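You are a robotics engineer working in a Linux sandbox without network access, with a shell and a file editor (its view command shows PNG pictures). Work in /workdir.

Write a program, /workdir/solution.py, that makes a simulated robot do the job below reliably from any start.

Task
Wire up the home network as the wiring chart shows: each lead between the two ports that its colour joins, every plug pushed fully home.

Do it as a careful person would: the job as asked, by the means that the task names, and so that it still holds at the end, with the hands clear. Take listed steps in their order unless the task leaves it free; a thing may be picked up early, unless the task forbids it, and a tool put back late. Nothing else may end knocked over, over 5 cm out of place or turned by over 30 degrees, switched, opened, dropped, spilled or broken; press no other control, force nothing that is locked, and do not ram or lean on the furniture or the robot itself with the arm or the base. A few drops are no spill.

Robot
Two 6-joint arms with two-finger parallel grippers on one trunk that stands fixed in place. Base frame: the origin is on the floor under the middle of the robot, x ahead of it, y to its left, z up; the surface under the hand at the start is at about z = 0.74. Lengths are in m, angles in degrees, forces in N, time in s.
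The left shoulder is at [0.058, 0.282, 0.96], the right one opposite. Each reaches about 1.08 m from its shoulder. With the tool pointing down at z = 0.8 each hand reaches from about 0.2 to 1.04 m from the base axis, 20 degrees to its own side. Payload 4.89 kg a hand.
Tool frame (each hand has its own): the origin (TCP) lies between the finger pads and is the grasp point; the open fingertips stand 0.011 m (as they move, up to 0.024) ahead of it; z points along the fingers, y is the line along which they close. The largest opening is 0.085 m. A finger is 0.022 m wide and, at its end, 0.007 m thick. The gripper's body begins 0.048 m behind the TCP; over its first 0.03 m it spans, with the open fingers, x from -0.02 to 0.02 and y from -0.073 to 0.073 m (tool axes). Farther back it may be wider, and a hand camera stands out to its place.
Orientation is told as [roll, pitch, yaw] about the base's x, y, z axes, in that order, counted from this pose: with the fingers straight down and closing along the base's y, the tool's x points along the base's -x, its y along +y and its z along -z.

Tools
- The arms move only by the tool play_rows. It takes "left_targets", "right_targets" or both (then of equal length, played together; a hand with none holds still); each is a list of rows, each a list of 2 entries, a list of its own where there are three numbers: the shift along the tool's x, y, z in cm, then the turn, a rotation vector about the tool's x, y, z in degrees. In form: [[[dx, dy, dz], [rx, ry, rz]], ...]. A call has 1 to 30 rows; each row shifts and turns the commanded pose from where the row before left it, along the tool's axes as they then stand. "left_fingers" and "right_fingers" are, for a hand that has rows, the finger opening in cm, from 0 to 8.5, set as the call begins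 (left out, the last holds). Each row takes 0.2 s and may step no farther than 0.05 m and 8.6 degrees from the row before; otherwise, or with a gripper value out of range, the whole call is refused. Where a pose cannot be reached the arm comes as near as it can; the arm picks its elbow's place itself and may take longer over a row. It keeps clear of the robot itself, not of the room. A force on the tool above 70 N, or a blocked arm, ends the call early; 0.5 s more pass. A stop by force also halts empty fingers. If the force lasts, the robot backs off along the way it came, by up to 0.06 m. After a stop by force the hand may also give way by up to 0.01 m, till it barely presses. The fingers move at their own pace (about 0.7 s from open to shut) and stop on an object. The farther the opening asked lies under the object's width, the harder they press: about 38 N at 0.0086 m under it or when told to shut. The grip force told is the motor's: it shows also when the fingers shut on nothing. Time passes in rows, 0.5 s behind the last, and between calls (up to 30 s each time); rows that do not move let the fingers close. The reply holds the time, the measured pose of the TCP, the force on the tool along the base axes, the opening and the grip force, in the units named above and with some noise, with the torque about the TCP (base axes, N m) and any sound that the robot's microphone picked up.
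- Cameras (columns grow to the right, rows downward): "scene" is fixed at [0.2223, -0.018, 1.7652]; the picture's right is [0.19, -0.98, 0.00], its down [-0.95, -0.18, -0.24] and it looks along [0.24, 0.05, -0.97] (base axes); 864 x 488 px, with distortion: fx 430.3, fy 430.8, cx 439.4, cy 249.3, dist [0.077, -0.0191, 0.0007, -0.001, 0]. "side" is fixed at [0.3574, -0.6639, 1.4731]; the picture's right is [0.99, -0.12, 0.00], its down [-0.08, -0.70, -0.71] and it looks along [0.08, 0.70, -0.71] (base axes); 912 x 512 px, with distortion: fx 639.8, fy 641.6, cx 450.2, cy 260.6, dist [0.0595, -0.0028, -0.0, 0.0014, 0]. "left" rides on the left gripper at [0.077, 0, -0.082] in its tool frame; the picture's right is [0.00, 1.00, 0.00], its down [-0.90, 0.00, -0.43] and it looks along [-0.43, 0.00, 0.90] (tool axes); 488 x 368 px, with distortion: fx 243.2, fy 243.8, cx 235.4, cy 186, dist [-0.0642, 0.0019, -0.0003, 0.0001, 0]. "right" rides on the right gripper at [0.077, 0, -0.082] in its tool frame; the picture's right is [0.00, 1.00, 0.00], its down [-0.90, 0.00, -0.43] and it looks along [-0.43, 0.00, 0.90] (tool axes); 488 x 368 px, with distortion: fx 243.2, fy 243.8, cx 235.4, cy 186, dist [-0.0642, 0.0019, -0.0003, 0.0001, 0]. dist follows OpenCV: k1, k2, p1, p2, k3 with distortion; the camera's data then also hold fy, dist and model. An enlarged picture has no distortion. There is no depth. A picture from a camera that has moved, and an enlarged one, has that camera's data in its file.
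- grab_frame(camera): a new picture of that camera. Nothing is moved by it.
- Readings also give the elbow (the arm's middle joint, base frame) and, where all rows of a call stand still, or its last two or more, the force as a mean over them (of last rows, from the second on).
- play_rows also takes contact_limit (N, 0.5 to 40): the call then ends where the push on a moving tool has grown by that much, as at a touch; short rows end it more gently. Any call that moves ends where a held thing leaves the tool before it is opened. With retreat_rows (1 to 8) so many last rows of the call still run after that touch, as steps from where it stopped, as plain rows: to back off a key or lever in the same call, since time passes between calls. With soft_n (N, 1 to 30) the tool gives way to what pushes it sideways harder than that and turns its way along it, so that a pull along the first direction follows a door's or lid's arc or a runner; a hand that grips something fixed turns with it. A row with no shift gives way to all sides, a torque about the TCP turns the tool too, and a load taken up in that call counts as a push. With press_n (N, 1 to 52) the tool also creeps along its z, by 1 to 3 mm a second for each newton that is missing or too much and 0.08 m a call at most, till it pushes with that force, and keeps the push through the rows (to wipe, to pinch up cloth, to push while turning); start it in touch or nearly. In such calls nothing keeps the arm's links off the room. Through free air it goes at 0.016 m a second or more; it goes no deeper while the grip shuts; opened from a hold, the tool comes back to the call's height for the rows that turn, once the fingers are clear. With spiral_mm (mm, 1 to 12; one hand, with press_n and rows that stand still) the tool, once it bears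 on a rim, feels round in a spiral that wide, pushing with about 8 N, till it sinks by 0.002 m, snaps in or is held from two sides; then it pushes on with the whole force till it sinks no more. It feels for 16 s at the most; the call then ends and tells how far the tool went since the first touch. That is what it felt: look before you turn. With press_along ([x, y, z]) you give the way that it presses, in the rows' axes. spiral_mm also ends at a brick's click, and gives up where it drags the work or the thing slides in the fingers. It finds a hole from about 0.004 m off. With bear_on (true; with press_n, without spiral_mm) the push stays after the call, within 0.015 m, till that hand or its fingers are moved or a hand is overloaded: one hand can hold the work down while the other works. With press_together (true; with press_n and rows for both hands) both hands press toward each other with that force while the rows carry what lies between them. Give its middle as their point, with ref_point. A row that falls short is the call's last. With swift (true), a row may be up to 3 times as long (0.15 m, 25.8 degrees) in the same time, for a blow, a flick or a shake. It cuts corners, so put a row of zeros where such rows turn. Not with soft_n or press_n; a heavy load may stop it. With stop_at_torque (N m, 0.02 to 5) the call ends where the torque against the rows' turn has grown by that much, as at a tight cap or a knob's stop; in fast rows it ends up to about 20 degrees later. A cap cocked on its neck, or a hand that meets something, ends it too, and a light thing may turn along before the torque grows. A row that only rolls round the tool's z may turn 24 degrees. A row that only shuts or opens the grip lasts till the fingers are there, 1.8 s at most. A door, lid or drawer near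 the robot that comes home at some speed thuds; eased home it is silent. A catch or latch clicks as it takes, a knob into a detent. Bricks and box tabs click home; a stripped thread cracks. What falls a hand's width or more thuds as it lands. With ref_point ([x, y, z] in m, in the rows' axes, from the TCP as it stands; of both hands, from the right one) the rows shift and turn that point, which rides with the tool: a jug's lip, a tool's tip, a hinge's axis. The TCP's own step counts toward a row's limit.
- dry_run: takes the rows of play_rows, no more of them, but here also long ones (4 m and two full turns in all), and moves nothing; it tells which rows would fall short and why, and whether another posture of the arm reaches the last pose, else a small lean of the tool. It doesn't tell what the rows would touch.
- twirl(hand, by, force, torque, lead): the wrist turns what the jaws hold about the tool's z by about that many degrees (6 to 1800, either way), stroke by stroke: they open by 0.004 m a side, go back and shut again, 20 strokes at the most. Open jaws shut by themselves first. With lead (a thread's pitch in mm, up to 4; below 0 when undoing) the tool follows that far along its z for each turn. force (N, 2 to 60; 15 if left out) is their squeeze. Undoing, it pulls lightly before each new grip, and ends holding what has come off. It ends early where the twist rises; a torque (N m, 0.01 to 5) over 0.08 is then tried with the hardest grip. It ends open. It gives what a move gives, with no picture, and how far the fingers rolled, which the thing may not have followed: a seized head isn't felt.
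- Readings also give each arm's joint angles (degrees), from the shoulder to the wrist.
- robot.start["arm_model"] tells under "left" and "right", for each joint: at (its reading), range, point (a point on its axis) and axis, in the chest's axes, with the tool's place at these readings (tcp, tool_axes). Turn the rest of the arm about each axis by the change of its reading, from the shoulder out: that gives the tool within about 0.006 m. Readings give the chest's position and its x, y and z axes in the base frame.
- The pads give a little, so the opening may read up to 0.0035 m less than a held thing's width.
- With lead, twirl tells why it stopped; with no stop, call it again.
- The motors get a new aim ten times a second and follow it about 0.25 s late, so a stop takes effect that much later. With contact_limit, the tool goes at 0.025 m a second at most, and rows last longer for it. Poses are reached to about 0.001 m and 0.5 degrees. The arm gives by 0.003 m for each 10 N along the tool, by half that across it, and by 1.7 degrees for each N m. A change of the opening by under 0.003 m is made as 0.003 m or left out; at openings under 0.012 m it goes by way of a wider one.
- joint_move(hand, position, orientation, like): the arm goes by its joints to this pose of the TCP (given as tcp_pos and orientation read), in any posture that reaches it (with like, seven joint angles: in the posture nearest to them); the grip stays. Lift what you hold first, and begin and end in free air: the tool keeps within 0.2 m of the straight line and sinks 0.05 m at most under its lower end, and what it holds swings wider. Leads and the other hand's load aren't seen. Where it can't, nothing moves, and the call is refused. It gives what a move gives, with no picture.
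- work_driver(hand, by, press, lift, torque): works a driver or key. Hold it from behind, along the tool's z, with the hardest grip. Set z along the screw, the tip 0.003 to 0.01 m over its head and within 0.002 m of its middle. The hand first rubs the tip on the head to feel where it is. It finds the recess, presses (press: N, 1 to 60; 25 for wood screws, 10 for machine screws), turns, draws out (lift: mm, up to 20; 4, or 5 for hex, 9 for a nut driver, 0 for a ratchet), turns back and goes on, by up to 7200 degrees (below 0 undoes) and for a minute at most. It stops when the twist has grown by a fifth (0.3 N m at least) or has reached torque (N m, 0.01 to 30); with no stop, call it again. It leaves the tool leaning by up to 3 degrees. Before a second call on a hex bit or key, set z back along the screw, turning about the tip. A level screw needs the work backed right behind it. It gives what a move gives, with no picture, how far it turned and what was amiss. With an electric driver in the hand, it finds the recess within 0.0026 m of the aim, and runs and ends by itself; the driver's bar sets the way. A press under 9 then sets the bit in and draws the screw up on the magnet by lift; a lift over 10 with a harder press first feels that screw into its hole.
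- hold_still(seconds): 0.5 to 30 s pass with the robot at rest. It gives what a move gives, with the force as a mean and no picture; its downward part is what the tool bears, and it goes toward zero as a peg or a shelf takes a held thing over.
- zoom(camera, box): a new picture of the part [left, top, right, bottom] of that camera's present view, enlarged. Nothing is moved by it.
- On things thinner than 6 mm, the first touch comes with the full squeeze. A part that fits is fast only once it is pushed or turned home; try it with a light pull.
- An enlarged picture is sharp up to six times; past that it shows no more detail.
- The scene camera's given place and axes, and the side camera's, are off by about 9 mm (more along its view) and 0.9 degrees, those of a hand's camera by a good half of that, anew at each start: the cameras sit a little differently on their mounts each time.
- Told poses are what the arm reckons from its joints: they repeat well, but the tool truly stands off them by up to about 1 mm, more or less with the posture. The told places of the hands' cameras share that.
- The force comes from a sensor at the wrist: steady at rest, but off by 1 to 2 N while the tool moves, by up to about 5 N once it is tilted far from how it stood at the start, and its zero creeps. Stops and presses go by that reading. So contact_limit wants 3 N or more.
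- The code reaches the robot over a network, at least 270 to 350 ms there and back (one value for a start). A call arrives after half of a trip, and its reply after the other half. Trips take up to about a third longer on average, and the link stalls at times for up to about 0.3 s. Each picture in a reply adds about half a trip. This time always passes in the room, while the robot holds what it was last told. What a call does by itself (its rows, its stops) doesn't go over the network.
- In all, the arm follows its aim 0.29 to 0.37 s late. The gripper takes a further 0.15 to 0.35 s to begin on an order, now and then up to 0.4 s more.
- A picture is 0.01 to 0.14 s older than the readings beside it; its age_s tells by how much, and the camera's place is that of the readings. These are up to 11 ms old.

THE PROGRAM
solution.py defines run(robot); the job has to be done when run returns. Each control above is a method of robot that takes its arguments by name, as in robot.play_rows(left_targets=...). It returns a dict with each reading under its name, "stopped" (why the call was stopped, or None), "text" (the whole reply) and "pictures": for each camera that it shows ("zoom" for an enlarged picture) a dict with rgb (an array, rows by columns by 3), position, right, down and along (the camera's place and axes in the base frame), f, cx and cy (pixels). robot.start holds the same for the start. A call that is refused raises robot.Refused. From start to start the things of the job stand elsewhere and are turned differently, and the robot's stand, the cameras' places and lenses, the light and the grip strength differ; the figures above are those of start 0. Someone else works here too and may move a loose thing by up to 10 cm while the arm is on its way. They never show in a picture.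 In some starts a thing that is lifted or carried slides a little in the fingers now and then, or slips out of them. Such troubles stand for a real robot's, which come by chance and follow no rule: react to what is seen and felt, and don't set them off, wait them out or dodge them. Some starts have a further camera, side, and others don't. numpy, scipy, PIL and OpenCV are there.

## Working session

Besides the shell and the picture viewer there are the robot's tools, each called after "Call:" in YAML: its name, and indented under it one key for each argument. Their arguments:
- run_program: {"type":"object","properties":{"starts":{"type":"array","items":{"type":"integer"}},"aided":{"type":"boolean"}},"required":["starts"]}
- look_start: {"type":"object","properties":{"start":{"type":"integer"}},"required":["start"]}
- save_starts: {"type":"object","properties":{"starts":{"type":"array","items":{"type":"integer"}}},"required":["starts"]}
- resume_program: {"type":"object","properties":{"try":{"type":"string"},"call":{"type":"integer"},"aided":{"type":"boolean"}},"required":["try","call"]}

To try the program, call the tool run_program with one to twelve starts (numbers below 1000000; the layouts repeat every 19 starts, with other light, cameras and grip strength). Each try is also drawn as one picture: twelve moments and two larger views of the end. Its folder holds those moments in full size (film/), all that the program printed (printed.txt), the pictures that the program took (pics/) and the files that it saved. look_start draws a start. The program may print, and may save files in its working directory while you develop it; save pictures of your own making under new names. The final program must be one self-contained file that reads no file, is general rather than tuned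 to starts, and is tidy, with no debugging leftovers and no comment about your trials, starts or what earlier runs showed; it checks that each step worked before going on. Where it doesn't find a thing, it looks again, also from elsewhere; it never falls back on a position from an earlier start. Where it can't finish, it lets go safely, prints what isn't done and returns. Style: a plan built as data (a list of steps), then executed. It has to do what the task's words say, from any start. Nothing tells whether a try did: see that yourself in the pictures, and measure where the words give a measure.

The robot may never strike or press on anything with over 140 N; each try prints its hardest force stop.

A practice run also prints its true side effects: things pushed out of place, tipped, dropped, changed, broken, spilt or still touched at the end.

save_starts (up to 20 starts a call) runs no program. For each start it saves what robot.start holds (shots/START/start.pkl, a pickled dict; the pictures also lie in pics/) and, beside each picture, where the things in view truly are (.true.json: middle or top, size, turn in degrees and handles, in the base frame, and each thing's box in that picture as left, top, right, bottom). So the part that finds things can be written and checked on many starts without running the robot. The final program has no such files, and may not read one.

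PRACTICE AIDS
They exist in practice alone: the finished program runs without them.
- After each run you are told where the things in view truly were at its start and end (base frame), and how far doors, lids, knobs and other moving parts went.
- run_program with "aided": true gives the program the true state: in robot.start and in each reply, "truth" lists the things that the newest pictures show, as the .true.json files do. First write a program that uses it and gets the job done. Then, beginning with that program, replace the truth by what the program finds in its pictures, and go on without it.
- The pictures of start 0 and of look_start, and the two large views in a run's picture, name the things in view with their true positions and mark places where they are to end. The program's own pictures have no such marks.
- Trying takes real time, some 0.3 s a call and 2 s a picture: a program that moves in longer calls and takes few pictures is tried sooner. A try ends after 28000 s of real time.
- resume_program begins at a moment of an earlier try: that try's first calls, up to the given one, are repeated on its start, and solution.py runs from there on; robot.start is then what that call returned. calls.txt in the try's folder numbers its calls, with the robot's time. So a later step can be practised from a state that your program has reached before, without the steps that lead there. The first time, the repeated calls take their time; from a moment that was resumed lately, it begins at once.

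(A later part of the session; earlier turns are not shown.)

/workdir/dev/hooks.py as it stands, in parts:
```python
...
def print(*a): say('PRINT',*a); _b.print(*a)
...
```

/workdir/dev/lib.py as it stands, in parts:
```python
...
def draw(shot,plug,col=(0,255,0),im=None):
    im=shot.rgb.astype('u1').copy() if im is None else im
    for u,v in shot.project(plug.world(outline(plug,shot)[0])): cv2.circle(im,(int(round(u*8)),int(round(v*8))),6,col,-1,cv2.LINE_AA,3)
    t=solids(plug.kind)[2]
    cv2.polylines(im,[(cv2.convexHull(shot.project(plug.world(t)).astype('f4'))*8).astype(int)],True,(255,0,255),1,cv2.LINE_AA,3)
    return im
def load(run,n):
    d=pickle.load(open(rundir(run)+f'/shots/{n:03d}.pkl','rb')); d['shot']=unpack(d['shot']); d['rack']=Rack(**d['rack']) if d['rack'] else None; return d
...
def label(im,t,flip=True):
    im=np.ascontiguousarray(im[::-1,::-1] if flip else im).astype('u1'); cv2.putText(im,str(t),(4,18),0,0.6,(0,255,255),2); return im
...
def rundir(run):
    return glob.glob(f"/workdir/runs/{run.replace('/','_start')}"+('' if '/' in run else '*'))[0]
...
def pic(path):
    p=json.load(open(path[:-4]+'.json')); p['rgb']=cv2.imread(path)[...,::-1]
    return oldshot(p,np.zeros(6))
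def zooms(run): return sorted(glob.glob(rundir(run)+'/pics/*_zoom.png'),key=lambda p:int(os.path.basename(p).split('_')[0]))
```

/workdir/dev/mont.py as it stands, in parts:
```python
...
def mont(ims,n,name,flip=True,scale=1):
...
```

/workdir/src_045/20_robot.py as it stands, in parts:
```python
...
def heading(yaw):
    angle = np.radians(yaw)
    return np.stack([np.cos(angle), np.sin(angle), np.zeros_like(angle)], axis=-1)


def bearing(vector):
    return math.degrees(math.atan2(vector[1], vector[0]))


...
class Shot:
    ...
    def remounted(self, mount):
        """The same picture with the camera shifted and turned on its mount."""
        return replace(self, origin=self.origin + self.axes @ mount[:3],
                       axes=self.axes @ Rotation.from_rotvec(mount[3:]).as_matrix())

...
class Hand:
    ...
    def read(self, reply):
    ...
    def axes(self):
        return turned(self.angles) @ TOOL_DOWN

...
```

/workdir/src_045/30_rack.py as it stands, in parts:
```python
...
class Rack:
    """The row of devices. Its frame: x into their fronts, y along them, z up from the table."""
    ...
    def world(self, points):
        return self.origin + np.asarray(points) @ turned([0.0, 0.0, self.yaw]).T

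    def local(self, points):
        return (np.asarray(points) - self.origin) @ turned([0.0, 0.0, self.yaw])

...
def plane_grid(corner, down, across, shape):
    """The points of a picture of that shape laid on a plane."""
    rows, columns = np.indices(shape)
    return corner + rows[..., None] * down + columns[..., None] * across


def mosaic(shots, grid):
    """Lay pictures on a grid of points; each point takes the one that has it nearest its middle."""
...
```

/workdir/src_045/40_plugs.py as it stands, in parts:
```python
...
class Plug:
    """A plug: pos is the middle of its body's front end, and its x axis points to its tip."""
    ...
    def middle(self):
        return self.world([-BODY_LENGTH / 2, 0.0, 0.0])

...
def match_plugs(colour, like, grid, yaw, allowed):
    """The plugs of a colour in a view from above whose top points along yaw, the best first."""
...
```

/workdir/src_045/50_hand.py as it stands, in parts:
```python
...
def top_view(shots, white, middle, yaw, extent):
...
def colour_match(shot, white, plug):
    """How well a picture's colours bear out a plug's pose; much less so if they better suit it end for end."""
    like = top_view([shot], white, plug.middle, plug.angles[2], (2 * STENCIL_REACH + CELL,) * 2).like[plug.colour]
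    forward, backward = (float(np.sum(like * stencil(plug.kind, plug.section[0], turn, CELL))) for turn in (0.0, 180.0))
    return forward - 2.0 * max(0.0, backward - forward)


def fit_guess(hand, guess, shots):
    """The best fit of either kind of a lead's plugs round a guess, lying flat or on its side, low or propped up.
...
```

```bash
cd /workdir && cat dev/lib.py | head -60; cat dev/plain.py; cat dev/mkres.py; sed -n 1,5p runs/045_start96/calls.txt; cat src/40_plugs.py
```

```text
import glob,pickle,json,time,sys,os
sys.path.insert(0,"/workdir")
for _f in sorted(glob.glob('/workdir/src/*.py')): exec(compile(open(_f).read(),_f,'exec'))
from dev.mont import mont
np.set_printoptions(precision=4,suppress=True,linewidth=170)
def unpack(d): return Shot(**{**d,'rgb':d['rgb'].astype('f4')})
def oldshot(p,mount):
    ax=Rotation.from_matrix(np.array([p['right'],p['down'],p['along']]).T).as_matrix()
    return Shot(p['rgb'].astype('f4'),np.array(p['position']),ax,p['f'],np.array([p['cx'],p['cy']])).remounted(mount)
def draw(shot,plug,col=(0,255,0),im=None):
    im=shot.rgb.astype('u1').copy() if im is None else im
    for u,v in shot.project(plug.world(outline(plug,shot)[0])): cv2.circle(im,(int(round(u*8)),int(round(v*8))),6,col,-1,cv2.LINE_AA,3)
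    t=solids(plug.kind)[2]
    cv2.polylines(im,[(cv2.convexHull(shot.project(plug.world(t)).astype('f4'))*8).astype(int)],True,(255,0,255),1,cv2.LINE_AA,3)
    return im
def load(run,n):
    d=pickle.load(open(rundir(run)+f'/shots/{n:03d}.pkl','rb')); d['shot']=unpack(d['shot']); d['rack']=Rack(**d['rack']) if d['rack'] else None; return d
def fits(run):
    out=[]; f=open(rundir(run)+'/fits.pkl','rb')
    while True:
        try: n,a,b=pickle.load(f); out.append((n,Plug(**a),Plug(**b)))
        except EOFError: return out
def label(im,t,flip=True):
    im=np.ascontiguousarray(im[::-1,::-1] if flip else im).astype('u1'); cv2.putText(im,str(t),(4,18),0,0.6,(0,255,255),2); return im
def survey_im(run,n,cell=0.0015):
    ds=[load(run,k) for k in range(n-3,n+1)]; r=ds[0]['rack']
    g=r.world(plane_grid(np.array([0.06,0.42,0.007]),np.array([-cell,0,0]),np.array([0,-cell,0]),(int(0.44/cell),int(0.84/cell))))
    return label(mosaic([d['shot'] for d in ds],g)[0],f'{run}:{n}',False)
def rundir(run):
    return glob.glob(f"/workdir/runs/{run.replace('/','_start')}"+('' if '/' in run else '*'))[0]
def cases(runs,by):
    """(run,n,first guess,last fit) of every logged picture taken by that function"""
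    for run in runs:
        F=fits(run); ns=sorted({n for n,_,_ in F})
        for n in ns:
            d=load(run,n)
            if d['by']==by:
                f=[(a,b) for k,a,b in F if k==n]
                yield run,n,d,f
def terr(p,truth):
    c=[d for d in truth if d['name'].startswith(p.colour)]
    if not c: return np.full(5,np.nan)
    ahead={'lan':0.0115,'barrel':0.0133,'usb':0.0135}[p.kind]
    m=p.world([-ahead,0,0]); d=min(c,key=lambda d:np.linalg.norm(np.array(d['centre'])-m))
    e=(m-np.array(d['centre']))@turned([0,0,p.angles[2]])*1000
    return np.r_[e,p.angles[1]-(90-d['tilt']),wrapped(p.angles[2]-d['yaw']-90)]
def pic(path):
    p=json.load(open(path[:-4]+'.json')); p['rgb']=cv2.imread(path)[...,::-1]
    return oldshot(p,np.zeros(6))
def zooms(run): return sorted(glob.glob(rundir(run)+'/pics/*_zoom.png'),key=lambda p:int(os.path.basename(p).split('_')[0]))
# montage from a hook-less run: python dev/plain.py 022/45 s first count [stride] | z n1,n2,... 
exec(open('/workdir/dev/lib.py').read())
run=sys.argv[1]; Z=zooms(run); num=lambda p:int(os.path.basename(p).split('_')[0])
meta=[json.load(open(p[:-4]+'.json')) for p in Z]
groups=[i for i in range(2,len(Z)-3) if all(np.allclose(meta[i]['position'],meta[i+k]['position'],atol=0.002) for k in range(4))]
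if sys.argv[2]=='l':
    for a,i in enumerate(groups):
        j=groups[a+1] if a+1<len(groups) else len(Z)
        print(a,num(Z[i]),[num(p) for p in Z[i+4:j]])
elif sys.argv[2]=='s':
    first,count=int(sys.argv[3]),int(sys.argv[4]); stride=int(sys.argv[5]) if len(sys.argv)>5 else 1
    ims=[]; cell=float(os.environ.get('CELL',0.0015))
    for a in list(range(len(groups)))[first::stride][:count]:
        i=groups[a]; S=[pic(p) for p in Z[i:i+4]]; x=S[0].origin[0]+0.27
        y0,y1=[float(v) for v in os.environ.get('Y','0.42,-0.38').split(',')]
        g=plane_grid(np.array([x+0.04,y0,0.747]),np.array([-cell,0,0]),np.array([0,-cell,0]),(int(0.42/cell),int((y0-y1)/cell)))
        ims.append(label(mosaic(S,g)[0],f'{a}:{num(Z[i])}',False))
    mont(ims,int(os.environ.get('C',3)),'/workdir/view/show.png',False)
else:
    ims=[label(cv2.imread(f'{rundir(run)}/pics/{int(n):03d}_zoom.png')[...,::-1],n) for n in sys.argv[3].split(',')]
    mont(ims,int(os.environ.get('C',4)),'/workdir/view/show.png',False,float(os.environ.get('X',0.75)))
# python dev/mkres.py 022/45  -> dev/state_022_45.py with the calibration of that run; prints the call before each survey
exec(open('/workdir/dev/lib.py').read())
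run=sys.argv[1]; Z=zooms(run); num=lambda p:int(os.path.basename(p).split('_')[0])
calls=[l.split() for l in open(rundir(run)+'/calls.txt')]; zc=[int(c[0]) for c in calls if c[-1]=='zoom']
assert len(zc)==len(Z),(len(zc),len(Z))
st=pickle.load(open('/workdir/shots/45/start.pkl','rb'))
rack=Rack(np.array([float(sys.argv[2]),float(sys.argv[3]),0.74]),0.0); S={}
for side,k in (('right',2),('left',11)):
    mount,r,n=calibrate([pic(p) for p in Z[k:k+8]],rack); w=np.median(pic(Z[k+8]).rgb.reshape(-1,3),axis=0); w/=w.mean()
    lens=json.load(open(rundir(run)+f'/pics/000_{side}.json'))
    S[side]=dict(mount=mount.tolist(),origin=r.origin.tolist(),yaw=r.yaw,offsets={k:float(v) for k,v in r.offsets.items()},white=w.tolist(),lens={k:lens[k] for k in ('f','cx','cy','dist')},point=[list(map(float,st['arm_model'][side]['point'][0]))])
    print(side,r.origin,n)
open(f"/workdir/dev/state_{run.replace('/','_')}.py",'w').write('\nSTATE='+repr(S)+'''
def resumed(robot,side,seated):
    class P:
        start={**robot.start,'arm_model':{s:{'point':STATE[s]['point']} for s in STATE},'chest position':[0,0,0.96],
               'pictures':{s:{**STATE[s]['lens'],'rgb':np.zeros((368,488,3))} for s in STATE}}
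        def __getattr__(s,k): return getattr(robot,k)
    job=Job(P())
    for s,h in job.hands.items():
        d=STATE[s]; h.mount=np.array(d['mount']); h.white=np.array(d['white']); h.rack=Rack(np.array(d['origin']),d['yaw'],d['offsets'])
    job.hand=max(job.hands.values(),key=lambda h:h.pos[0]); job.seated=set(seated); job.pushed_at=set(seated)
    return job
''')
meta=[json.load(open(p[:-4]+'.json')) for p in Z]
print([(num(Z[i]),zc[i]-1,'L' if meta[i]['position'][1]>rack.origin[1] else 'R') for i in range(2,len(Z)-3) if all(np.allclose(meta[i]['position'],meta[i+k]['position'],atol=0.002) for k in range(4)) and not np.allclose(meta[i]['position'],meta[i-1]['position'],atol=0.002)])
1 2.5 s play_rows
2 2.9 s zoom
3 6.4 s play_rows
4 6.8 s zoom
5 11.3 s play_rows

# ---------------------------------------------------------------- plugs in pictures

STENCIL_REACH = 0.044


@dataclass
class Plug:
    """A plug: pos is the middle of its body's front end, and its x axis points to its tip."""
    colour: str
    kind: str
    pos: np.ndarray
    angles: np.ndarray
    score: float = 0.0
    strands: np.ndarray = None

    def world(self, points):
        return self.pos + np.asarray(points) @ turned(self.angles).T

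    @property
    def middle(self):
        return self.world([-BODY_LENGTH / 2, 0.0, 0.0])

    @property
    def on_side(self):
        return abs(self.angles[0]) > 45.0

    @property
    def section(self):
        """Its width and height as it lies."""
        _, wide, high = BODIES[self.kind]
        return (high, wide) if self.on_side else (wide, high)


def kinds_of(colour):
    return sorted({PORTS[name][1] for name in CHART[colour]})


def ramp(values, low, high):
    return np.clip((values - low) / (high - low), 0.0, 1.0).astype(np.float32)


def tints(rgb, white):
    """Log brightness and how red, yellow and blue each pixel is, against a neutral colour."""
    red, green, blue = np.moveaxis(np.log((rgb + 3.0 * white) / white), -1, 0)
    warm, sunny = red - green, green - blue
    return (red + green + blue) / 3, {"red": warm - 0.6 * np.abs(sunny),
                                      "yellow": sunny - 2.0 * np.abs(warm - 0.18),
                                      "blue": -1.5 * sunny - 0.5 * np.abs(warm + 0.28)}


def likeness(rgb, white, cell):
    """For each lead's colour, how like it each pixel of a view from above is, from 0 to 1."""
    light, hues = tints(cv2.GaussianBlur(rgb, (0, 0), 0.6), white)
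    size = np.maximum(np.round(np.array(light.shape[::-1]) * cell / 0.002).astype(int), 2)
    coarse = np.clip(cv2.resize(light, tuple(size), interpolation=cv2.INTER_AREA) * 45.0, 0, 255).astype(np.uint8)
    lift = light - cv2.resize(cv2.medianBlur(coarse, 39), light.shape[::-1]) / 45.0
    maps = {"red": ramp(hues["red"], 0.2, 0.5), "yellow": ramp(hues["yellow"], 0.3, 0.7), "blue": ramp(hues["blue"], 0.2, 0.45)}
    _, steady_hues = tints(cv2.GaussianBlur(rgb, (0, 0), 0.9) + 9.0 * white, white)
    plain = 1.0 - ramp(np.maximum.reduce(list(steady_hues.values())), 0.13, 0.3)
    return {**maps, "black": plain * ramp(-lift, 0.2, 0.45), "white": plain * ramp(lift, 0.08, 0.28)}


def table_top(rgb, seen, skipped, white, cell):
    """Where a view from above shows the table: all but wide patches that are coloured, dark, rough or unseen."""
    red, green, blue = np.moveaxis(np.log((cv2.GaussianBlur(rgb, (0, 0), 0.001 / cell) + 3.0 * white) / white), -1, 0)
    ripple = cv2.GaussianBlur(np.abs(green - cv2.GaussianBlur(green, (0, 0), 0.002 / cell)), (0, 0), 0.003 / cell)
    other = ((np.hypot(red - green, green - blue) > 0.12) | (green < np.median(green) - 0.6)
             | (ripple > max(0.012, 1.8 * np.percentile(ripple[seen], 30))))
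    small, large = (np.ones((2 * round(size / cell / 2) + 1,) * 2, np.uint8) for size in (0.008, 0.075))
    other = cv2.morphologyEx(((other & ~skipped) | ~seen).astype(np.uint8), cv2.MORPH_CLOSE, small)
    return seen & (cv2.morphologyEx(other, cv2.MORPH_OPEN, large) == 0)


def stencil(kind, wide, yaw, cell):
    """Weights that add up to 1 over a lone plug of that width, with its middle at the centre."""
    half = round(STENCIL_REACH / cell)
    x, y = (half - np.indices((2 * half + 1,) * 2)) * cell
    cosine, sine, _ = heading(yaw)
    along, aside = x * cosine + y * sine, np.abs(y * cosine - x * sine)
    end = BODY_LENGTH / 2

    def band(back, front, inner, outer):
        edges = np.minimum.reduce([along - back, front - along, aside - inner, outer - aside])
        weights = ramp(edges, -cell / 2, cell / 2)
        return weights / weights.sum()

    return (0.45 * band(-end + 0.001, end - 0.001, -1.0, wide / 2 - 0.001)
            + 0.25 * band(-end + 0.002, end - 0.002, wide / 2 - 0.003, wide / 2 - 0.0007)
            + 0.17 * band(-end - BOOT_LENGTH, -end, -1.0, 0.0025)
            + 0.13 * band(-end - 0.022, -end - BOOT_LENGTH, -1.0, 0.0016)
            - 0.3 * band(-end, end, wide / 2 + 0.0015, wide / 2 + 0.0045)
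            - 0.2 * band(-end - 0.010, -end - 0.002, 0.0048, wide / 2 + 0.002)
            - 0.12 * band(end + 0.002, end + 0.009, -1.0, wide / 2 + 0.001)
            - 0.6 * band(end + 0.014, end + 0.024, -1.0, 0.016))


def match_plugs(colour, like, grid, yaw, allowed):
    """The plugs of a colour in a view from above whose top points along yaw, the best first."""
    cell = float(np.linalg.norm(grid[0, 0] - grid[0, 1]))
    poses = [(kind, turn) for kind in kinds_of(colour) for turn in range(0, 360, 10)]
    scores, which = np.zeros(like.shape, np.float32), np.zeros(like.shape, int)
    for index, (kind, turn) in enumerate(poses):
        fits = cv2.filter2D(like, -1, stencil(kind, BODIES[kind][1], turn, cell), borderType=cv2.BORDER_CONSTANT)
        which[fits > scores] = index
        scores = np.maximum(scores, fits)
    scores[~allowed] = 0.0
    plugs = []
    while len(plugs) < 5 and scores.max() > 0.4:
        _, score, _, (column, row) = cv2.minMaxLoc(scores)
        kind, turn = poses[which[row, column]]
        front = grid[row, column] + BODY_LENGTH / 2 * heading(yaw + turn)
        plugs.append(Plug(colour, kind, front, np.array([0.0, 0.0, wrapped(yaw + turn)]), score))
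        cv2.circle(scores, (column, row), round(0.013 / cell), 0.0, -1)
    return plugs


def solids(kind):
    """Points on the surface of a plug's body, boot and tip, which are each convex."""
    corners = np.array([[x, y, z] for x in (-1, 1) for y in (-1, 1) for z in (-1, 1)], float)
    octant = np.array([[i, j, 6 - i - j] for i in range(7) for j in range(7 - i)], float)
    octant /= np.linalg.norm(octant, axis=1, keepdims=True)
    half = np.array(BODIES[kind]) / 2
    body = (corners[:, None] * (half - ROUNDING + ROUNDING * octant)).reshape(-1, 3) - [half[0], 0, 0]
    around = np.linspace(0.0, 2 * math.pi, 24, endpoint=False)
    ring = np.c_[np.zeros(24), np.cos(around), np.sin(around)]
    boot = np.r_[BOOT_RADII[0] * ring - [2 * half[0], 0, 0], BOOT_RADII[1] * ring - [2 * half[0] + BOOT_LENGTH, 0, 0]]
    length, wide, high = TIPS[kind]
    rim = ring * wide / 2 if kind == "barrel" else corners[4:] * [0, wide / 2, high / 2]
    return body, boot, np.r_[rim, rim + [length, 0, 0]]


def outline(plug, shot):
    """Points of the plug's coloured outline in a picture (in its own frame), with their outward normals."""
    parts = solids(plug.kind)
    pixels = [shot.project(plug.world(part)).astype(np.float32) for part in parts]
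    orders = [cv2.convexHull(flat, returnPoints=False)[:, 0] for flat in pixels]
    eye = (shot.origin - plug.pos) @ turned(plug.angles)
    points, normals = [], []
    for part, hidden_by in ((0, (1, 2) if eye[0] > 0.0 else (1,)), (1, (0,))):
        loop = np.r_[orders[part], orders[part][0]]
        flat = pixels[part][loop]
        run = np.r_[0.0, np.cumsum(np.linalg.norm(np.diff(flat, axis=0), axis=1))]
        spots = np.arange(0.0, run[-1], 0.0008 * shot.focal / np.linalg.norm(eye))
        side = np.searchsorted(run, spots, side="right") - 1
        share = ((spots - run[side]) / (run[side + 1] - run[side]))[:, None]
        local = parts[part][loop[side]] * (1 - share) + parts[part][loop[side + 1]] * share
        along = (flat[side + 1] - flat[side]) / (run[side + 1] - run[side])[:, None]
        where = shot.project(plug.world(local))
        keep = shot.holds(where, 6.0)
        for other in hidden_by:
            hull = pixels[other][orders[other]]
            keep &= np.array([cv2.pointPolygonTest(hull, (float(u), float(v)), True) < -2.0 for u, v in where])
        if part == 1:
            keep &= local[:, 0] > -BODY_LENGTH - BOOT_LENGTH + 1e-5
        points.append(local[keep])
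        normals.append(np.c_[along[:, 1], -along[:, 0]][keep])
    return np.concatenate(points), np.concatenate(normals)


def contrast(shot, colour, white):
    """A picture in which a plug of that colour is higher than what lies round it."""
    light, hues = tints(cv2.GaussianBlur(shot.rgb, (0, 0), 0.8), white)
    if colour in hues:
        return np.clip(hues[colour], 0.05, 0.8).astype(np.float32)
    return (light if colour == "white" else -light).astype(np.float32)


def edges(plug, shot, image, reach):
    """Where the picture has the edge for each point of the outline, and how strong it is."""
    points, normals = outline(plug, shot)
    pixel = np.linalg.norm(plug.middle - shot.origin) / shot.focal
    start = shot.project(plug.world(points))
    span = max(3, round(reach / pixel))
    offsets = np.arange(-span - 2, span + 3)
    lines = (start[:, None] + offsets[:, None] * normals[:, None]).astype(np.float32)
    if not len(lines):
        return points, normals, start, np.zeros(0), pixel
    profile = cv2.remap(image, lines, None, cv2.INTER_LINEAR, borderMode=cv2.BORDER_REPLICATE)
    drop = profile[:, :-4] + profile[:, 1:-3] - profile[:, 3:-1] - profile[:, 4:]
    drop = cv2.blur(drop, (1, 3))
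    best = np.clip(np.argmax(drop * (1.0 - 0.5 * (offsets[2:-2] / span) ** 2), axis=1), 1, 2 * span - 1)
    a, b, c = (drop[np.arange(len(best)), best + step] for step in (-1, 0, 1))
    found = best - span + np.clip(0.5 * (a - c) / np.minimum(a - 2 * b + c, -1e-6), -0.5, 0.5)
    return points, normals, start + found[:, None] * normals, ramp(b, 0.05, 0.3), pixel


def posed(plug, moves):
    """The front end and angles of a plug shifted (ahead, aside, up) and turned about its middle."""
    angles = plug.angles + moves[..., 3:]
    middle = plug.middle + moves[..., :3] @ turned([0.0, 0.0, plug.angles[2]]).T
    return middle + BODY_LENGTH / 2 * turned(angles)[..., 0], angles


def edge_maps(image, normals):
    """For eight directions, how sharply the picture falls along each; and the nearest one for each normal."""
    slopes = np.stack([cv2.Sobel(image, cv2.CV_32F, 1, 0), cv2.Sobel(image, cv2.CV_32F, 0, 1)], axis=-1) / 8.0
    size = np.linalg.norm(slopes, axis=-1) + 1e-6
    falls = [-slopes @ heading(45.0 * k)[:2] for k in range(8)]
    which = np.round(np.arctan2(normals[:, 1], normals[:, 0]) / (math.pi / 4)).astype(int) % 8
    return [ramp(fall, 0.015, 0.07) * ramp(fall / size, 0.6, 0.85) for fall in falls], which


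def search_poses(plug, shots, images, leeway):
    """Try thousands of poses round a plug's, closing in on that whose outline best lies on edges."""
    random = np.random.default_rng(0)
    outlines = [[part[::2] for part in outline(plug, shot)] for shot in shots]
    maps = [edge_maps(image, normals) for image, (_, normals) in zip(images, outlines)]
    trials = np.r_[np.zeros((1, 6)), random.uniform(-2.2, 2.2, (20000, 6))]
    for blur, kept in ((0.0012, 400), (0.0009, 200), (0.0006, 100), (0.0004, 30), (0.0002, 1)):
        pos, angles = posed(plug, trials * leeway)
        frames, merits = turned(angles).transpose(0, 2, 1), []
        for shot, (points, _), (falls, which) in zip(shots, outlines, maps):
            spread = blur * shot.focal / np.linalg.norm(plug.middle - shot.origin)
            disc = cv2.getStructuringElement(cv2.MORPH_ELLIPSE, (2 * int(0.8 * spread) + 1,) * 2)
            pixels = shot.project(pos[:, None] + points @ frames).astype(np.float32)
            for k in np.unique(which):
                near = cv2.GaussianBlur(cv2.dilate(falls[k], disc), (0, 0), 0.6 * spread)
                merits.append(cv2.remap(near, pixels[:, which == k], None, cv2.INTER_LINEAR))
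        merit = np.concatenate(merits, axis=1).mean(axis=1) - 0.003 * (trials ** 2).sum(axis=1)
        best = trials[np.argsort(-merit)[:kept]]
        scatter = np.minimum(0.8 * blur * np.array([1.0, 1.0, 1.0, 5000.0, 4000.0, 3000.0]) / leeway, 0.7)
        trials = np.r_[best, np.repeat(best, 6000 // kept, axis=0) + scatter * random.normal(size=(6000, 6))]
    return best[0]


def fit_plug(plug, shots, white, leeway):
    """Move a plug's outline onto its edges in the pictures.

    leeway tells how far it may be off ahead, aside and up, and in roll, pitch and yaw.
    The score of the result is the part of the outline that lies on an edge.
    """
    if min(len(outline(plug, shot)[0]) for shot in shots) < 20:
        return replace(plug, score=0.0)
    images, leeway = [contrast(shot, plug.colour, white) for shot in shots], np.asarray(leeway, float)

    def moved(values):
        pos, angles = posed(plug, values * leeway)
        return replace(plug, pos=pos, angles=angles)

    def misses(values, found):
        trial = moved(values)
        return np.concatenate([((shot.project(trial.world(points)) - targets) * normals).sum(axis=1) * pixel
                               for shot, (points, normals, targets, _, pixel) in zip(shots, found)])

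    values = search_poses(plug, shots, images, leeway)
    for reach in (0.0015, 0.001, 0.0007, 0.0005):
        found = [edges(moved(values), shot, image, reach) for shot, image in zip(shots, images)]
        strength = np.concatenate([item[3] for item in found])
        if len(strength) < 20:
            return replace(plug, score=0.0)
        for _ in range(4):
            miss = misses(values, found)
            slopes = np.array([misses(values + 1e-3 * unit, found) - miss for unit in np.eye(6)]).T / 1e-3
            weights = strength / (1.0 + (miss / (0.3 * reach)) ** 2) ** 2 / (0.0004 + 0.5 * reach) ** 2
            values -= np.linalg.solve(slopes.T @ (slopes * weights[:, None]) + np.eye(6), slopes.T @ (weights * miss) + values)
    return replace(moved(values), score=float(np.mean(strength * (np.abs(misses(values, found)) < 0.0003))))
```

```bash
cd /workdir && python dev/plain.py 045/96 l
```

```text
0 69 []
1 70 []
2 71 []
3 73 []
4 76 []
5 77 []
6 78 []
7 79 []
8 82 [87, 90]
9 102 [108, 110, 115, 122, 138]
10 142 [152, 154]
11 166 [172, 174, 179]
12 194 [200, 202, 206]
13 224 [230, 232, 234]
14 246 [251, 253, 258, 264, 278]
15 282 []
16 283 []
17 284 []
18 285 []
19 287 [296, 299]
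20 310 [315, 317, 322, 328, 342]
21 345 [351, 353]
22 363 [368, 370]
23 373 [378, 380]
24 384 [389, 391]
25 394 [399, 401]
26 405 [410]
27 413 [418, 420]
28 424 [429, 431]
29 434 [439, 441]
30 445 [450, 452]
31 455 [460, 462]
32 472 []
33 477 [482, 484, 488, 494, 508]
34 511 [516, 518, 523, 528, 543]
35 546 [551, 553]
36 556 [561, 563]
37 573 [578, 580]
38 589 [595, 597]
39 606 []
40 611 [616, 618, 622, 628, 641]
41 644 [653, 656, 660, 665, 678]
42 681 []
43 682 []
44 683 []
45 684 []
46 687 [692, 694, 698, 703, 717]
47 720 [725, 727, 732, 737, 751, 758, 760]
48 764 [769, 771]
49 774 [779, 781]
50 784 [789, 791]
51 794 [799, 801]
52 805 [810]
53 823 [829, 831]
54 835 [840, 842, 844]
55 856 [861, 863]
56 873 [878, 880, 885, 891, 905, 907, 909, 911, 913, 915, 922, 924, 931, 933, 935, 937, 939, 941, 943, 945, 953, 955]
```

```bash
cd /workdir && python - <<'EOF'
exec(open('/workdir/dev/lib.py').read())
run='045/96'; Z=zooms(run); num=lambda p:int(os.path.basename(p).split('_')[0]); N=[num(p) for p in Z]
ims=[]; cell=0.0013
for n in (345,363,455,472,823,873):
    i=N.index(n); S=[pic(p) for p in Z[i:i+4]]; x=S[0].origin[0]+0.27
    g=plane_grid(np.array([x+0.04,0.36,0.747]),np.array([-cell,0,0]),np.array([0,-cell,0]),(int(0.33/cell),int(0.6/cell)))
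    ims.append(label(np.clip(mosaic(S,g)[0]*1.3,0,255),n,False))
mont(ims,3,'/workdir/view/show.png',False)
EOF
cp view/show.png view/s96a.png; C=5 X=0.6 python dev/plain.py 045/96 z 353,370,380,391,401,410,420,431,441,452,771,781,791,801,810
```

```text
(no output)
```

View /workdir/view/s96a.png

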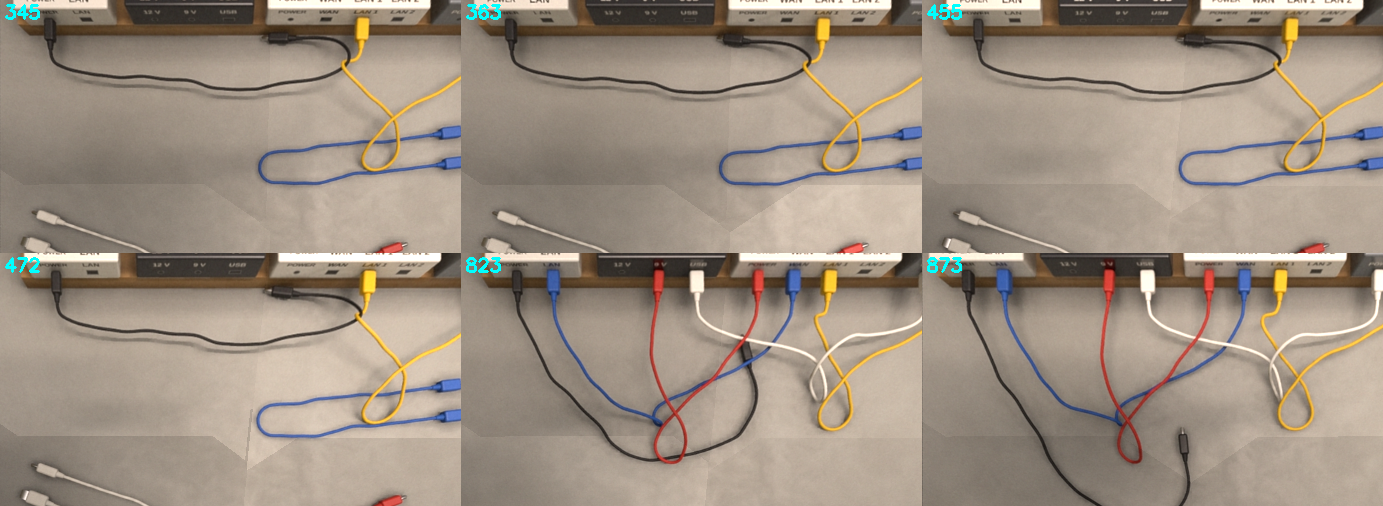

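View /workdir/view/show.png

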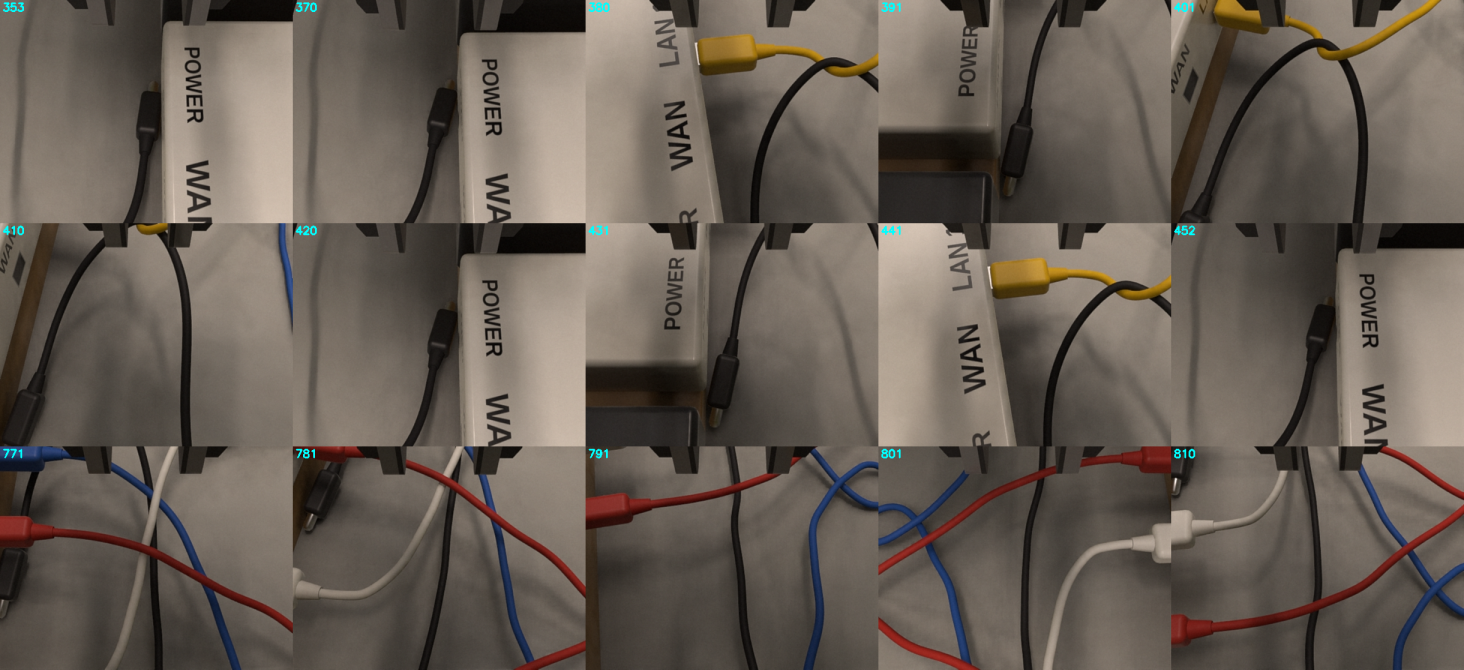

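```bash
cd /workdir && cat > dev/t_96.py <<'EOF'
exec(open('/workdir/dev/lib.py').read())
run='045/96'; cal=pickle.load(open(rundir(run)+'/cal.pkl','rb'))
P=lambda n,m:pic(f'{rundir(run)}/pics/{n:03d}_zoom.png').remounted(m)
class H: pass
ims=[]
for side,(a,b) in (('right',(351,353)),('left',(368,370)),('left',(418,420)),('left',(450,452)),('left',(460,462))):
    m,r,w=cal[side]; h=H(); h.rack=Rack(**r); h.white=w
    shots=[P(a,m),P(b,m)]
    yaw=bearing(shots[1].axes[:,2])
    mid=h.rack.world([-0.009,-0.03,0.007])
    view=top_view(shots[1:],w,mid,yaw,(0.13,0.13)); near=view.seen&(np.linalg.norm(view.grid-mid,axis=-1)<0.02)
    gs=match_plugs('black',view.like['black'],view.grid,yaw,near)
    print(side,a,b,yaw,[(round(g.score,2),g.middle.round(3),g.angles[2].round()) for g in gs])
    ims+= [label(view.rgb*1.5,a,False),label(np.dstack([view.like['black']*255]*3),'',False)]
    for g in gs[:2]+[Plug('black','barrel',mid+0.013*heading(90.),np.array([0,0,90.]))]:
        f=fit_guess(h,g,shots); c=colour_match(shots[-1],w,f)
        print('   ',round(f.score,2),'edge',round(2*f.score-c,2),'col',round(c,2),h.rack.local(f.middle).round(4),f.angles.round())
    ims+=[cv2.resize(draw(s,f),None,fx=0.7,fy=0.7) for s in shots]
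mont(ims,4,'/workdir/view/show.png',False)
EOF
python dev/t_96.py
```

```text
right 351 353 89.43157070478885 [(0.81, array([ 0.648, -0.031,  0.747]), np.float64(-101.0)), (0.77, array([ 0.651, -0.017,  0.747]), np.float64(-91.0)), (0.6, array([ 0.65 , -0.001,  0.747]), np.float64(-91.0))]
    0.54 edge 0.48 col 0.6 [-0.0052 -0.037   0.0161] [  6.  -8. -94.]
    0.58 edge 0.47 col 0.68 [-0.0057 -0.0333  0.0188] [ 13.  -1. -91.]
    -0.1 edge 0.41 col -0.61 [-0.0058 -0.0296  0.0191] [-13.  -1.  90.]
left 368 370 89.7221523469572 [(0.7, array([ 0.643, -0.039,  0.747]), np.float64(-100.0)), (0.62, array([ 0.652, -0.016,  0.747]), np.float64(-80.0)), (0.51, array([ 0.654, -0.002,  0.747]), np.float64(-80.0)), (0.42, array([ 0.653, -0.029,  0.747]), np.float64(-100.0))]
    0.46 edge 0.3 col 0.62 [-0.0169 -0.0466  0.0091] [  -1.   -0. -101.]
    0.48 edge 0.38 col 0.59 [-0.0057 -0.0252  0.0299] [ -3.   7. -87.]
    0.23 edge 0.24 col 0.23 [-0.0107 -0.0277  0.0094] [ 1. -1. 82.]
left 418 420 89.86136616462355 [(0.7, array([ 0.643, -0.039,  0.747]), np.float64(-100.0)), (0.61, array([ 0.652, -0.017,  0.747]), np.float64(-80.0)), (0.5, array([ 0.653, -0.004,  0.747]), np.float64(-80.0)), (0.42, array([ 0.653, -0.03 ,  0.747]), np.float64(-100.0))]
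    0.46 edge 0.3 col 0.61 [-0.0169 -0.0463  0.0087] [  -1.   -0. -101.]
    0.5 edge 0.36 col 0.63 [-0.0061 -0.0278  0.0303] [ -4.  11. -86.]
    0.13 edge 0.21 col 0.05 [-0.0131 -0.0338  0.0257] [ 2. -5. 86.]
left 450 452 89.8742686322179 [(0.7, array([ 0.643, -0.039,  0.747]), np.float64(-100.0)), (0.61, array([ 0.652, -0.016,  0.747]), np.float64(-80.0)), (0.51, array([ 0.653, -0.003,  0.747]), np.float64(-80.0)), (0.44, array([ 0.653, -0.029,  0.747]), np.float64(50.0))]
    0.44 edge 0.32 col 0.57 [-0.0166 -0.046   0.009 ] [  -0.   -1. -101.]
    0.47 edge 0.35 col 0.6 [-0.0058 -0.0273  0.0304] [ -4.   9. -86.]
    0.21 edge 0.21 col 0.2 [-0.0106 -0.0278  0.0099] [-0.  1. 82.]
left 460 462 99.81912231706153 [(0.87, array([ 0.645, -0.031,  0.747]), np.float64(-100.0)), (0.8, array([ 0.649, -0.017,  0.747]), np.float64(-90.0)), (0.61, array([ 0.649, -0.003,  0.747]), np.float64(-90.0))]
    0.51 edge 0.34 col 0.68 [-0.0075 -0.0395  0.0308] [ -6.  11. -98.]
    0.46 edge 0.27 col 0.65 [-0.0062 -0.0281  0.0294] [ -6.   9. -93.]
    -0.3 edge 0.31 col -0.91 [-0.0054 -0.0349  0.029 ] [ 8. -1. 90.]
```

View /workdir/view/show.png

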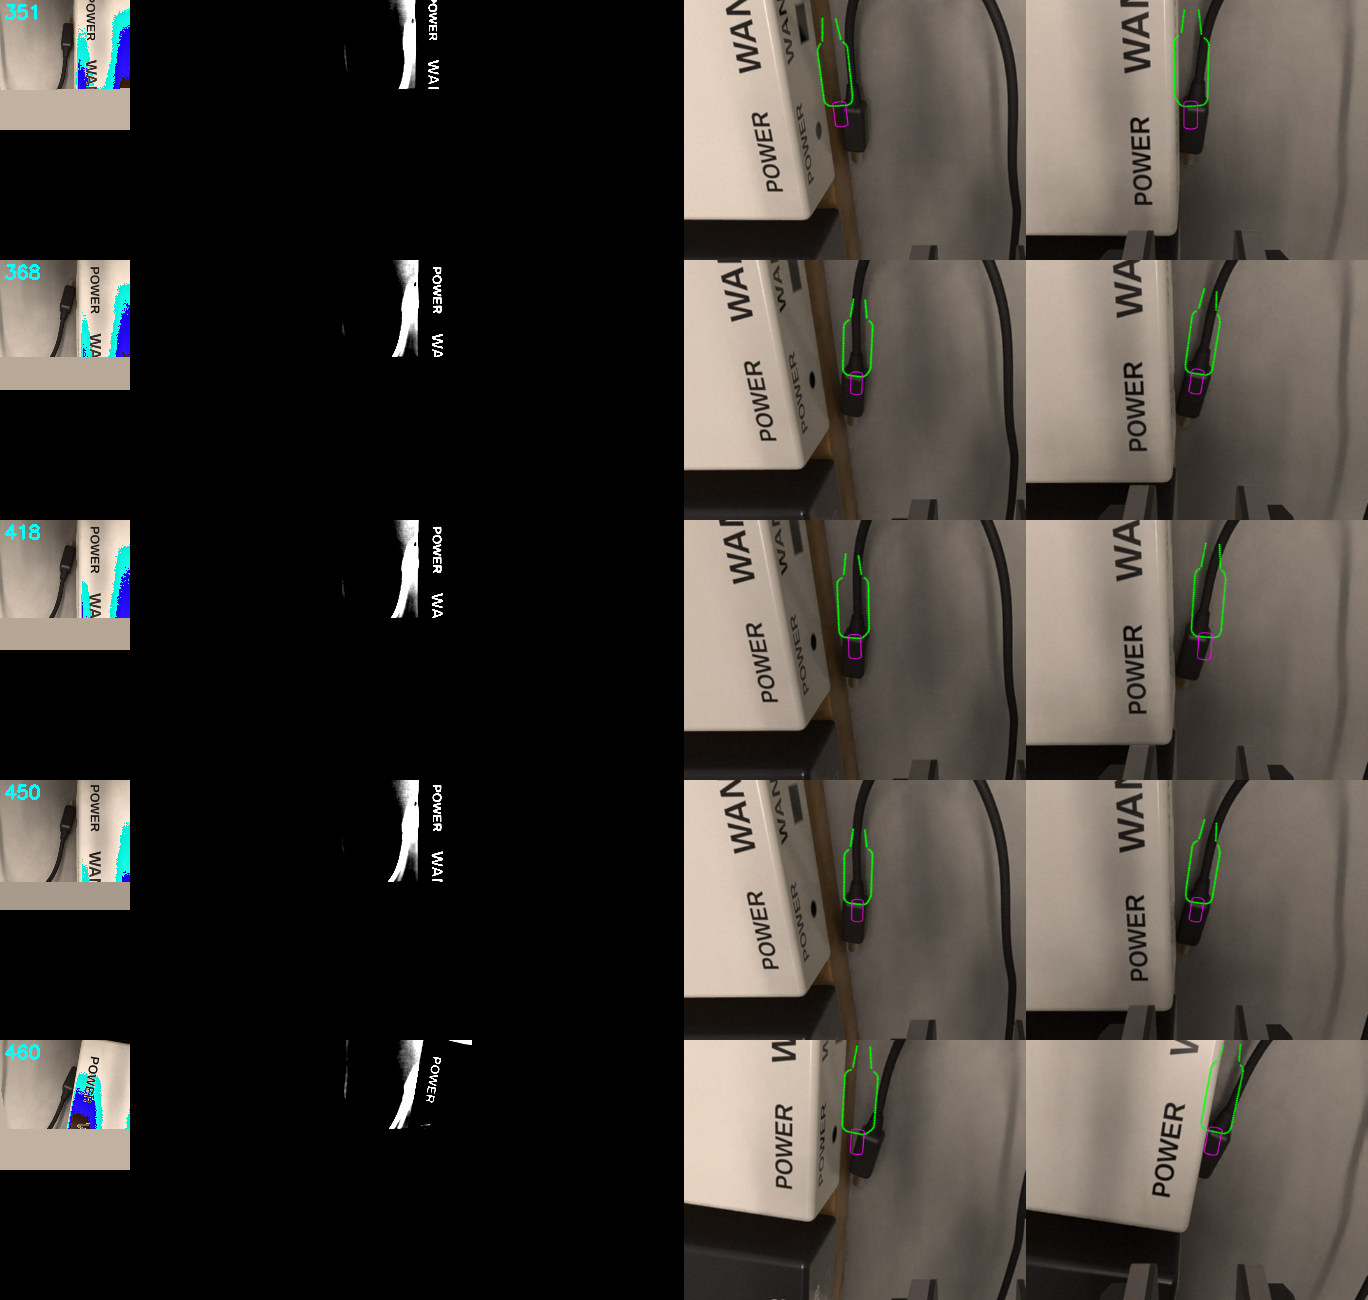

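```bash
cd /workdir && sed -i 's/\[-0.009,-0.03,0.007\]/[-0.009,-0.012,0.007]/; s/view.rgb\*1.5/np.clip(view.rgb*1.5,0,255)/' dev/t_96.py && python dev/t_96.py
```

```text
right 351 353 89.43157070478885 [(0.75, array([ 0.651, -0.016,  0.747]), np.float64(-91.0)), (0.64, array([ 0.651, -0.002,  0.747]), np.float64(-91.0)), (0.61, array([0.651, 0.012, 0.747]), np.float64(-91.0))]
    0.55 edge 0.48 col 0.62 [-0.005  -0.0279  0.0154] [  3.   2. -90.]
    0.48 edge 0.35 col 0.62 [-0.0067 -0.0051  0.0088] [ -4.   0. -93.]
    0.41 edge 0.44 col 0.39 [-0.007  -0.0036  0.0084] [-0. -6. 86.]
left 368 370 89.7221523469572 [(0.62, array([ 0.652, -0.015,  0.747]), np.float64(-80.0)), (0.55, array([0.652, 0.008, 0.747]), np.float64(80.0))]
    0.46 edge 0.35 col 0.58 [-0.0055 -0.024   0.0296] [ -1.   5. -88.]
    0.49 edge 0.66 col 0.32 [-0.0062 -0.0051  0.0086] [-0. 15. 76.]
    0.5 edge 0.69 col 0.31 [-0.0064 -0.0054  0.0092] [ 3. 14. 77.]
left 418 420 89.86136616462355 [(0.63, array([ 0.652, -0.014,  0.747]), np.float64(-80.0)), (0.54, array([0.652, 0.009, 0.747]), np.float64(80.0))]
    0.5 edge 0.38 col 0.61 [-0.0059 -0.0264  0.0298] [ -2.   9. -86.]
    0.45 edge 0.66 col 0.23 [-0.0063 -0.0049  0.008 ] [-0. 15. 76.]
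    0.43 edge 0.63 col 0.22 [-0.0064 -0.0053  0.0086] [ 1. 14. 77.]
left 450 452 89.8742686322179 [(0.63, array([ 0.652, -0.014,  0.747]), np.float64(-80.0)), (0.53, array([0.653, 0.014, 0.747]), np.float64(80.0)), (0.51, array([ 0.654, -0.001,  0.747]), np.float64(-80.0))]
    0.46 edge 0.36 col 0.55 [-0.0055 -0.0247  0.0296] [ -3.   6. -88.]
    0.49 edge 0.7 col 0.27 [-0.006  -0.0049  0.0085] [-1. 15. 76.]
    0.48 edge 0.64 col 0.32 [-0.0061 -0.0053  0.009 ] [ 0. 14. 77.]
left 460 462 99.81912231706153 [(0.79, array([ 0.648, -0.019,  0.747]), np.float64(-90.0)), (0.74, array([0.649, 0.001, 0.747]), np.float64(90.0)), (0.57, array([0.648, 0.014, 0.747]), np.float64(90.0))]
    0.43 edge 0.24 col 0.61 [-0.0078 -0.0227  0.0112] [ -0.  -1. -88.]
    0.56 edge 0.65 col 0.46 [-0.0061 -0.0049  0.0083] [-1. 14. 76.]
    0.53 edge 0.6 col 0.46 [-0.0061 -0.005   0.0085] [ 1. 14. 77.]
```

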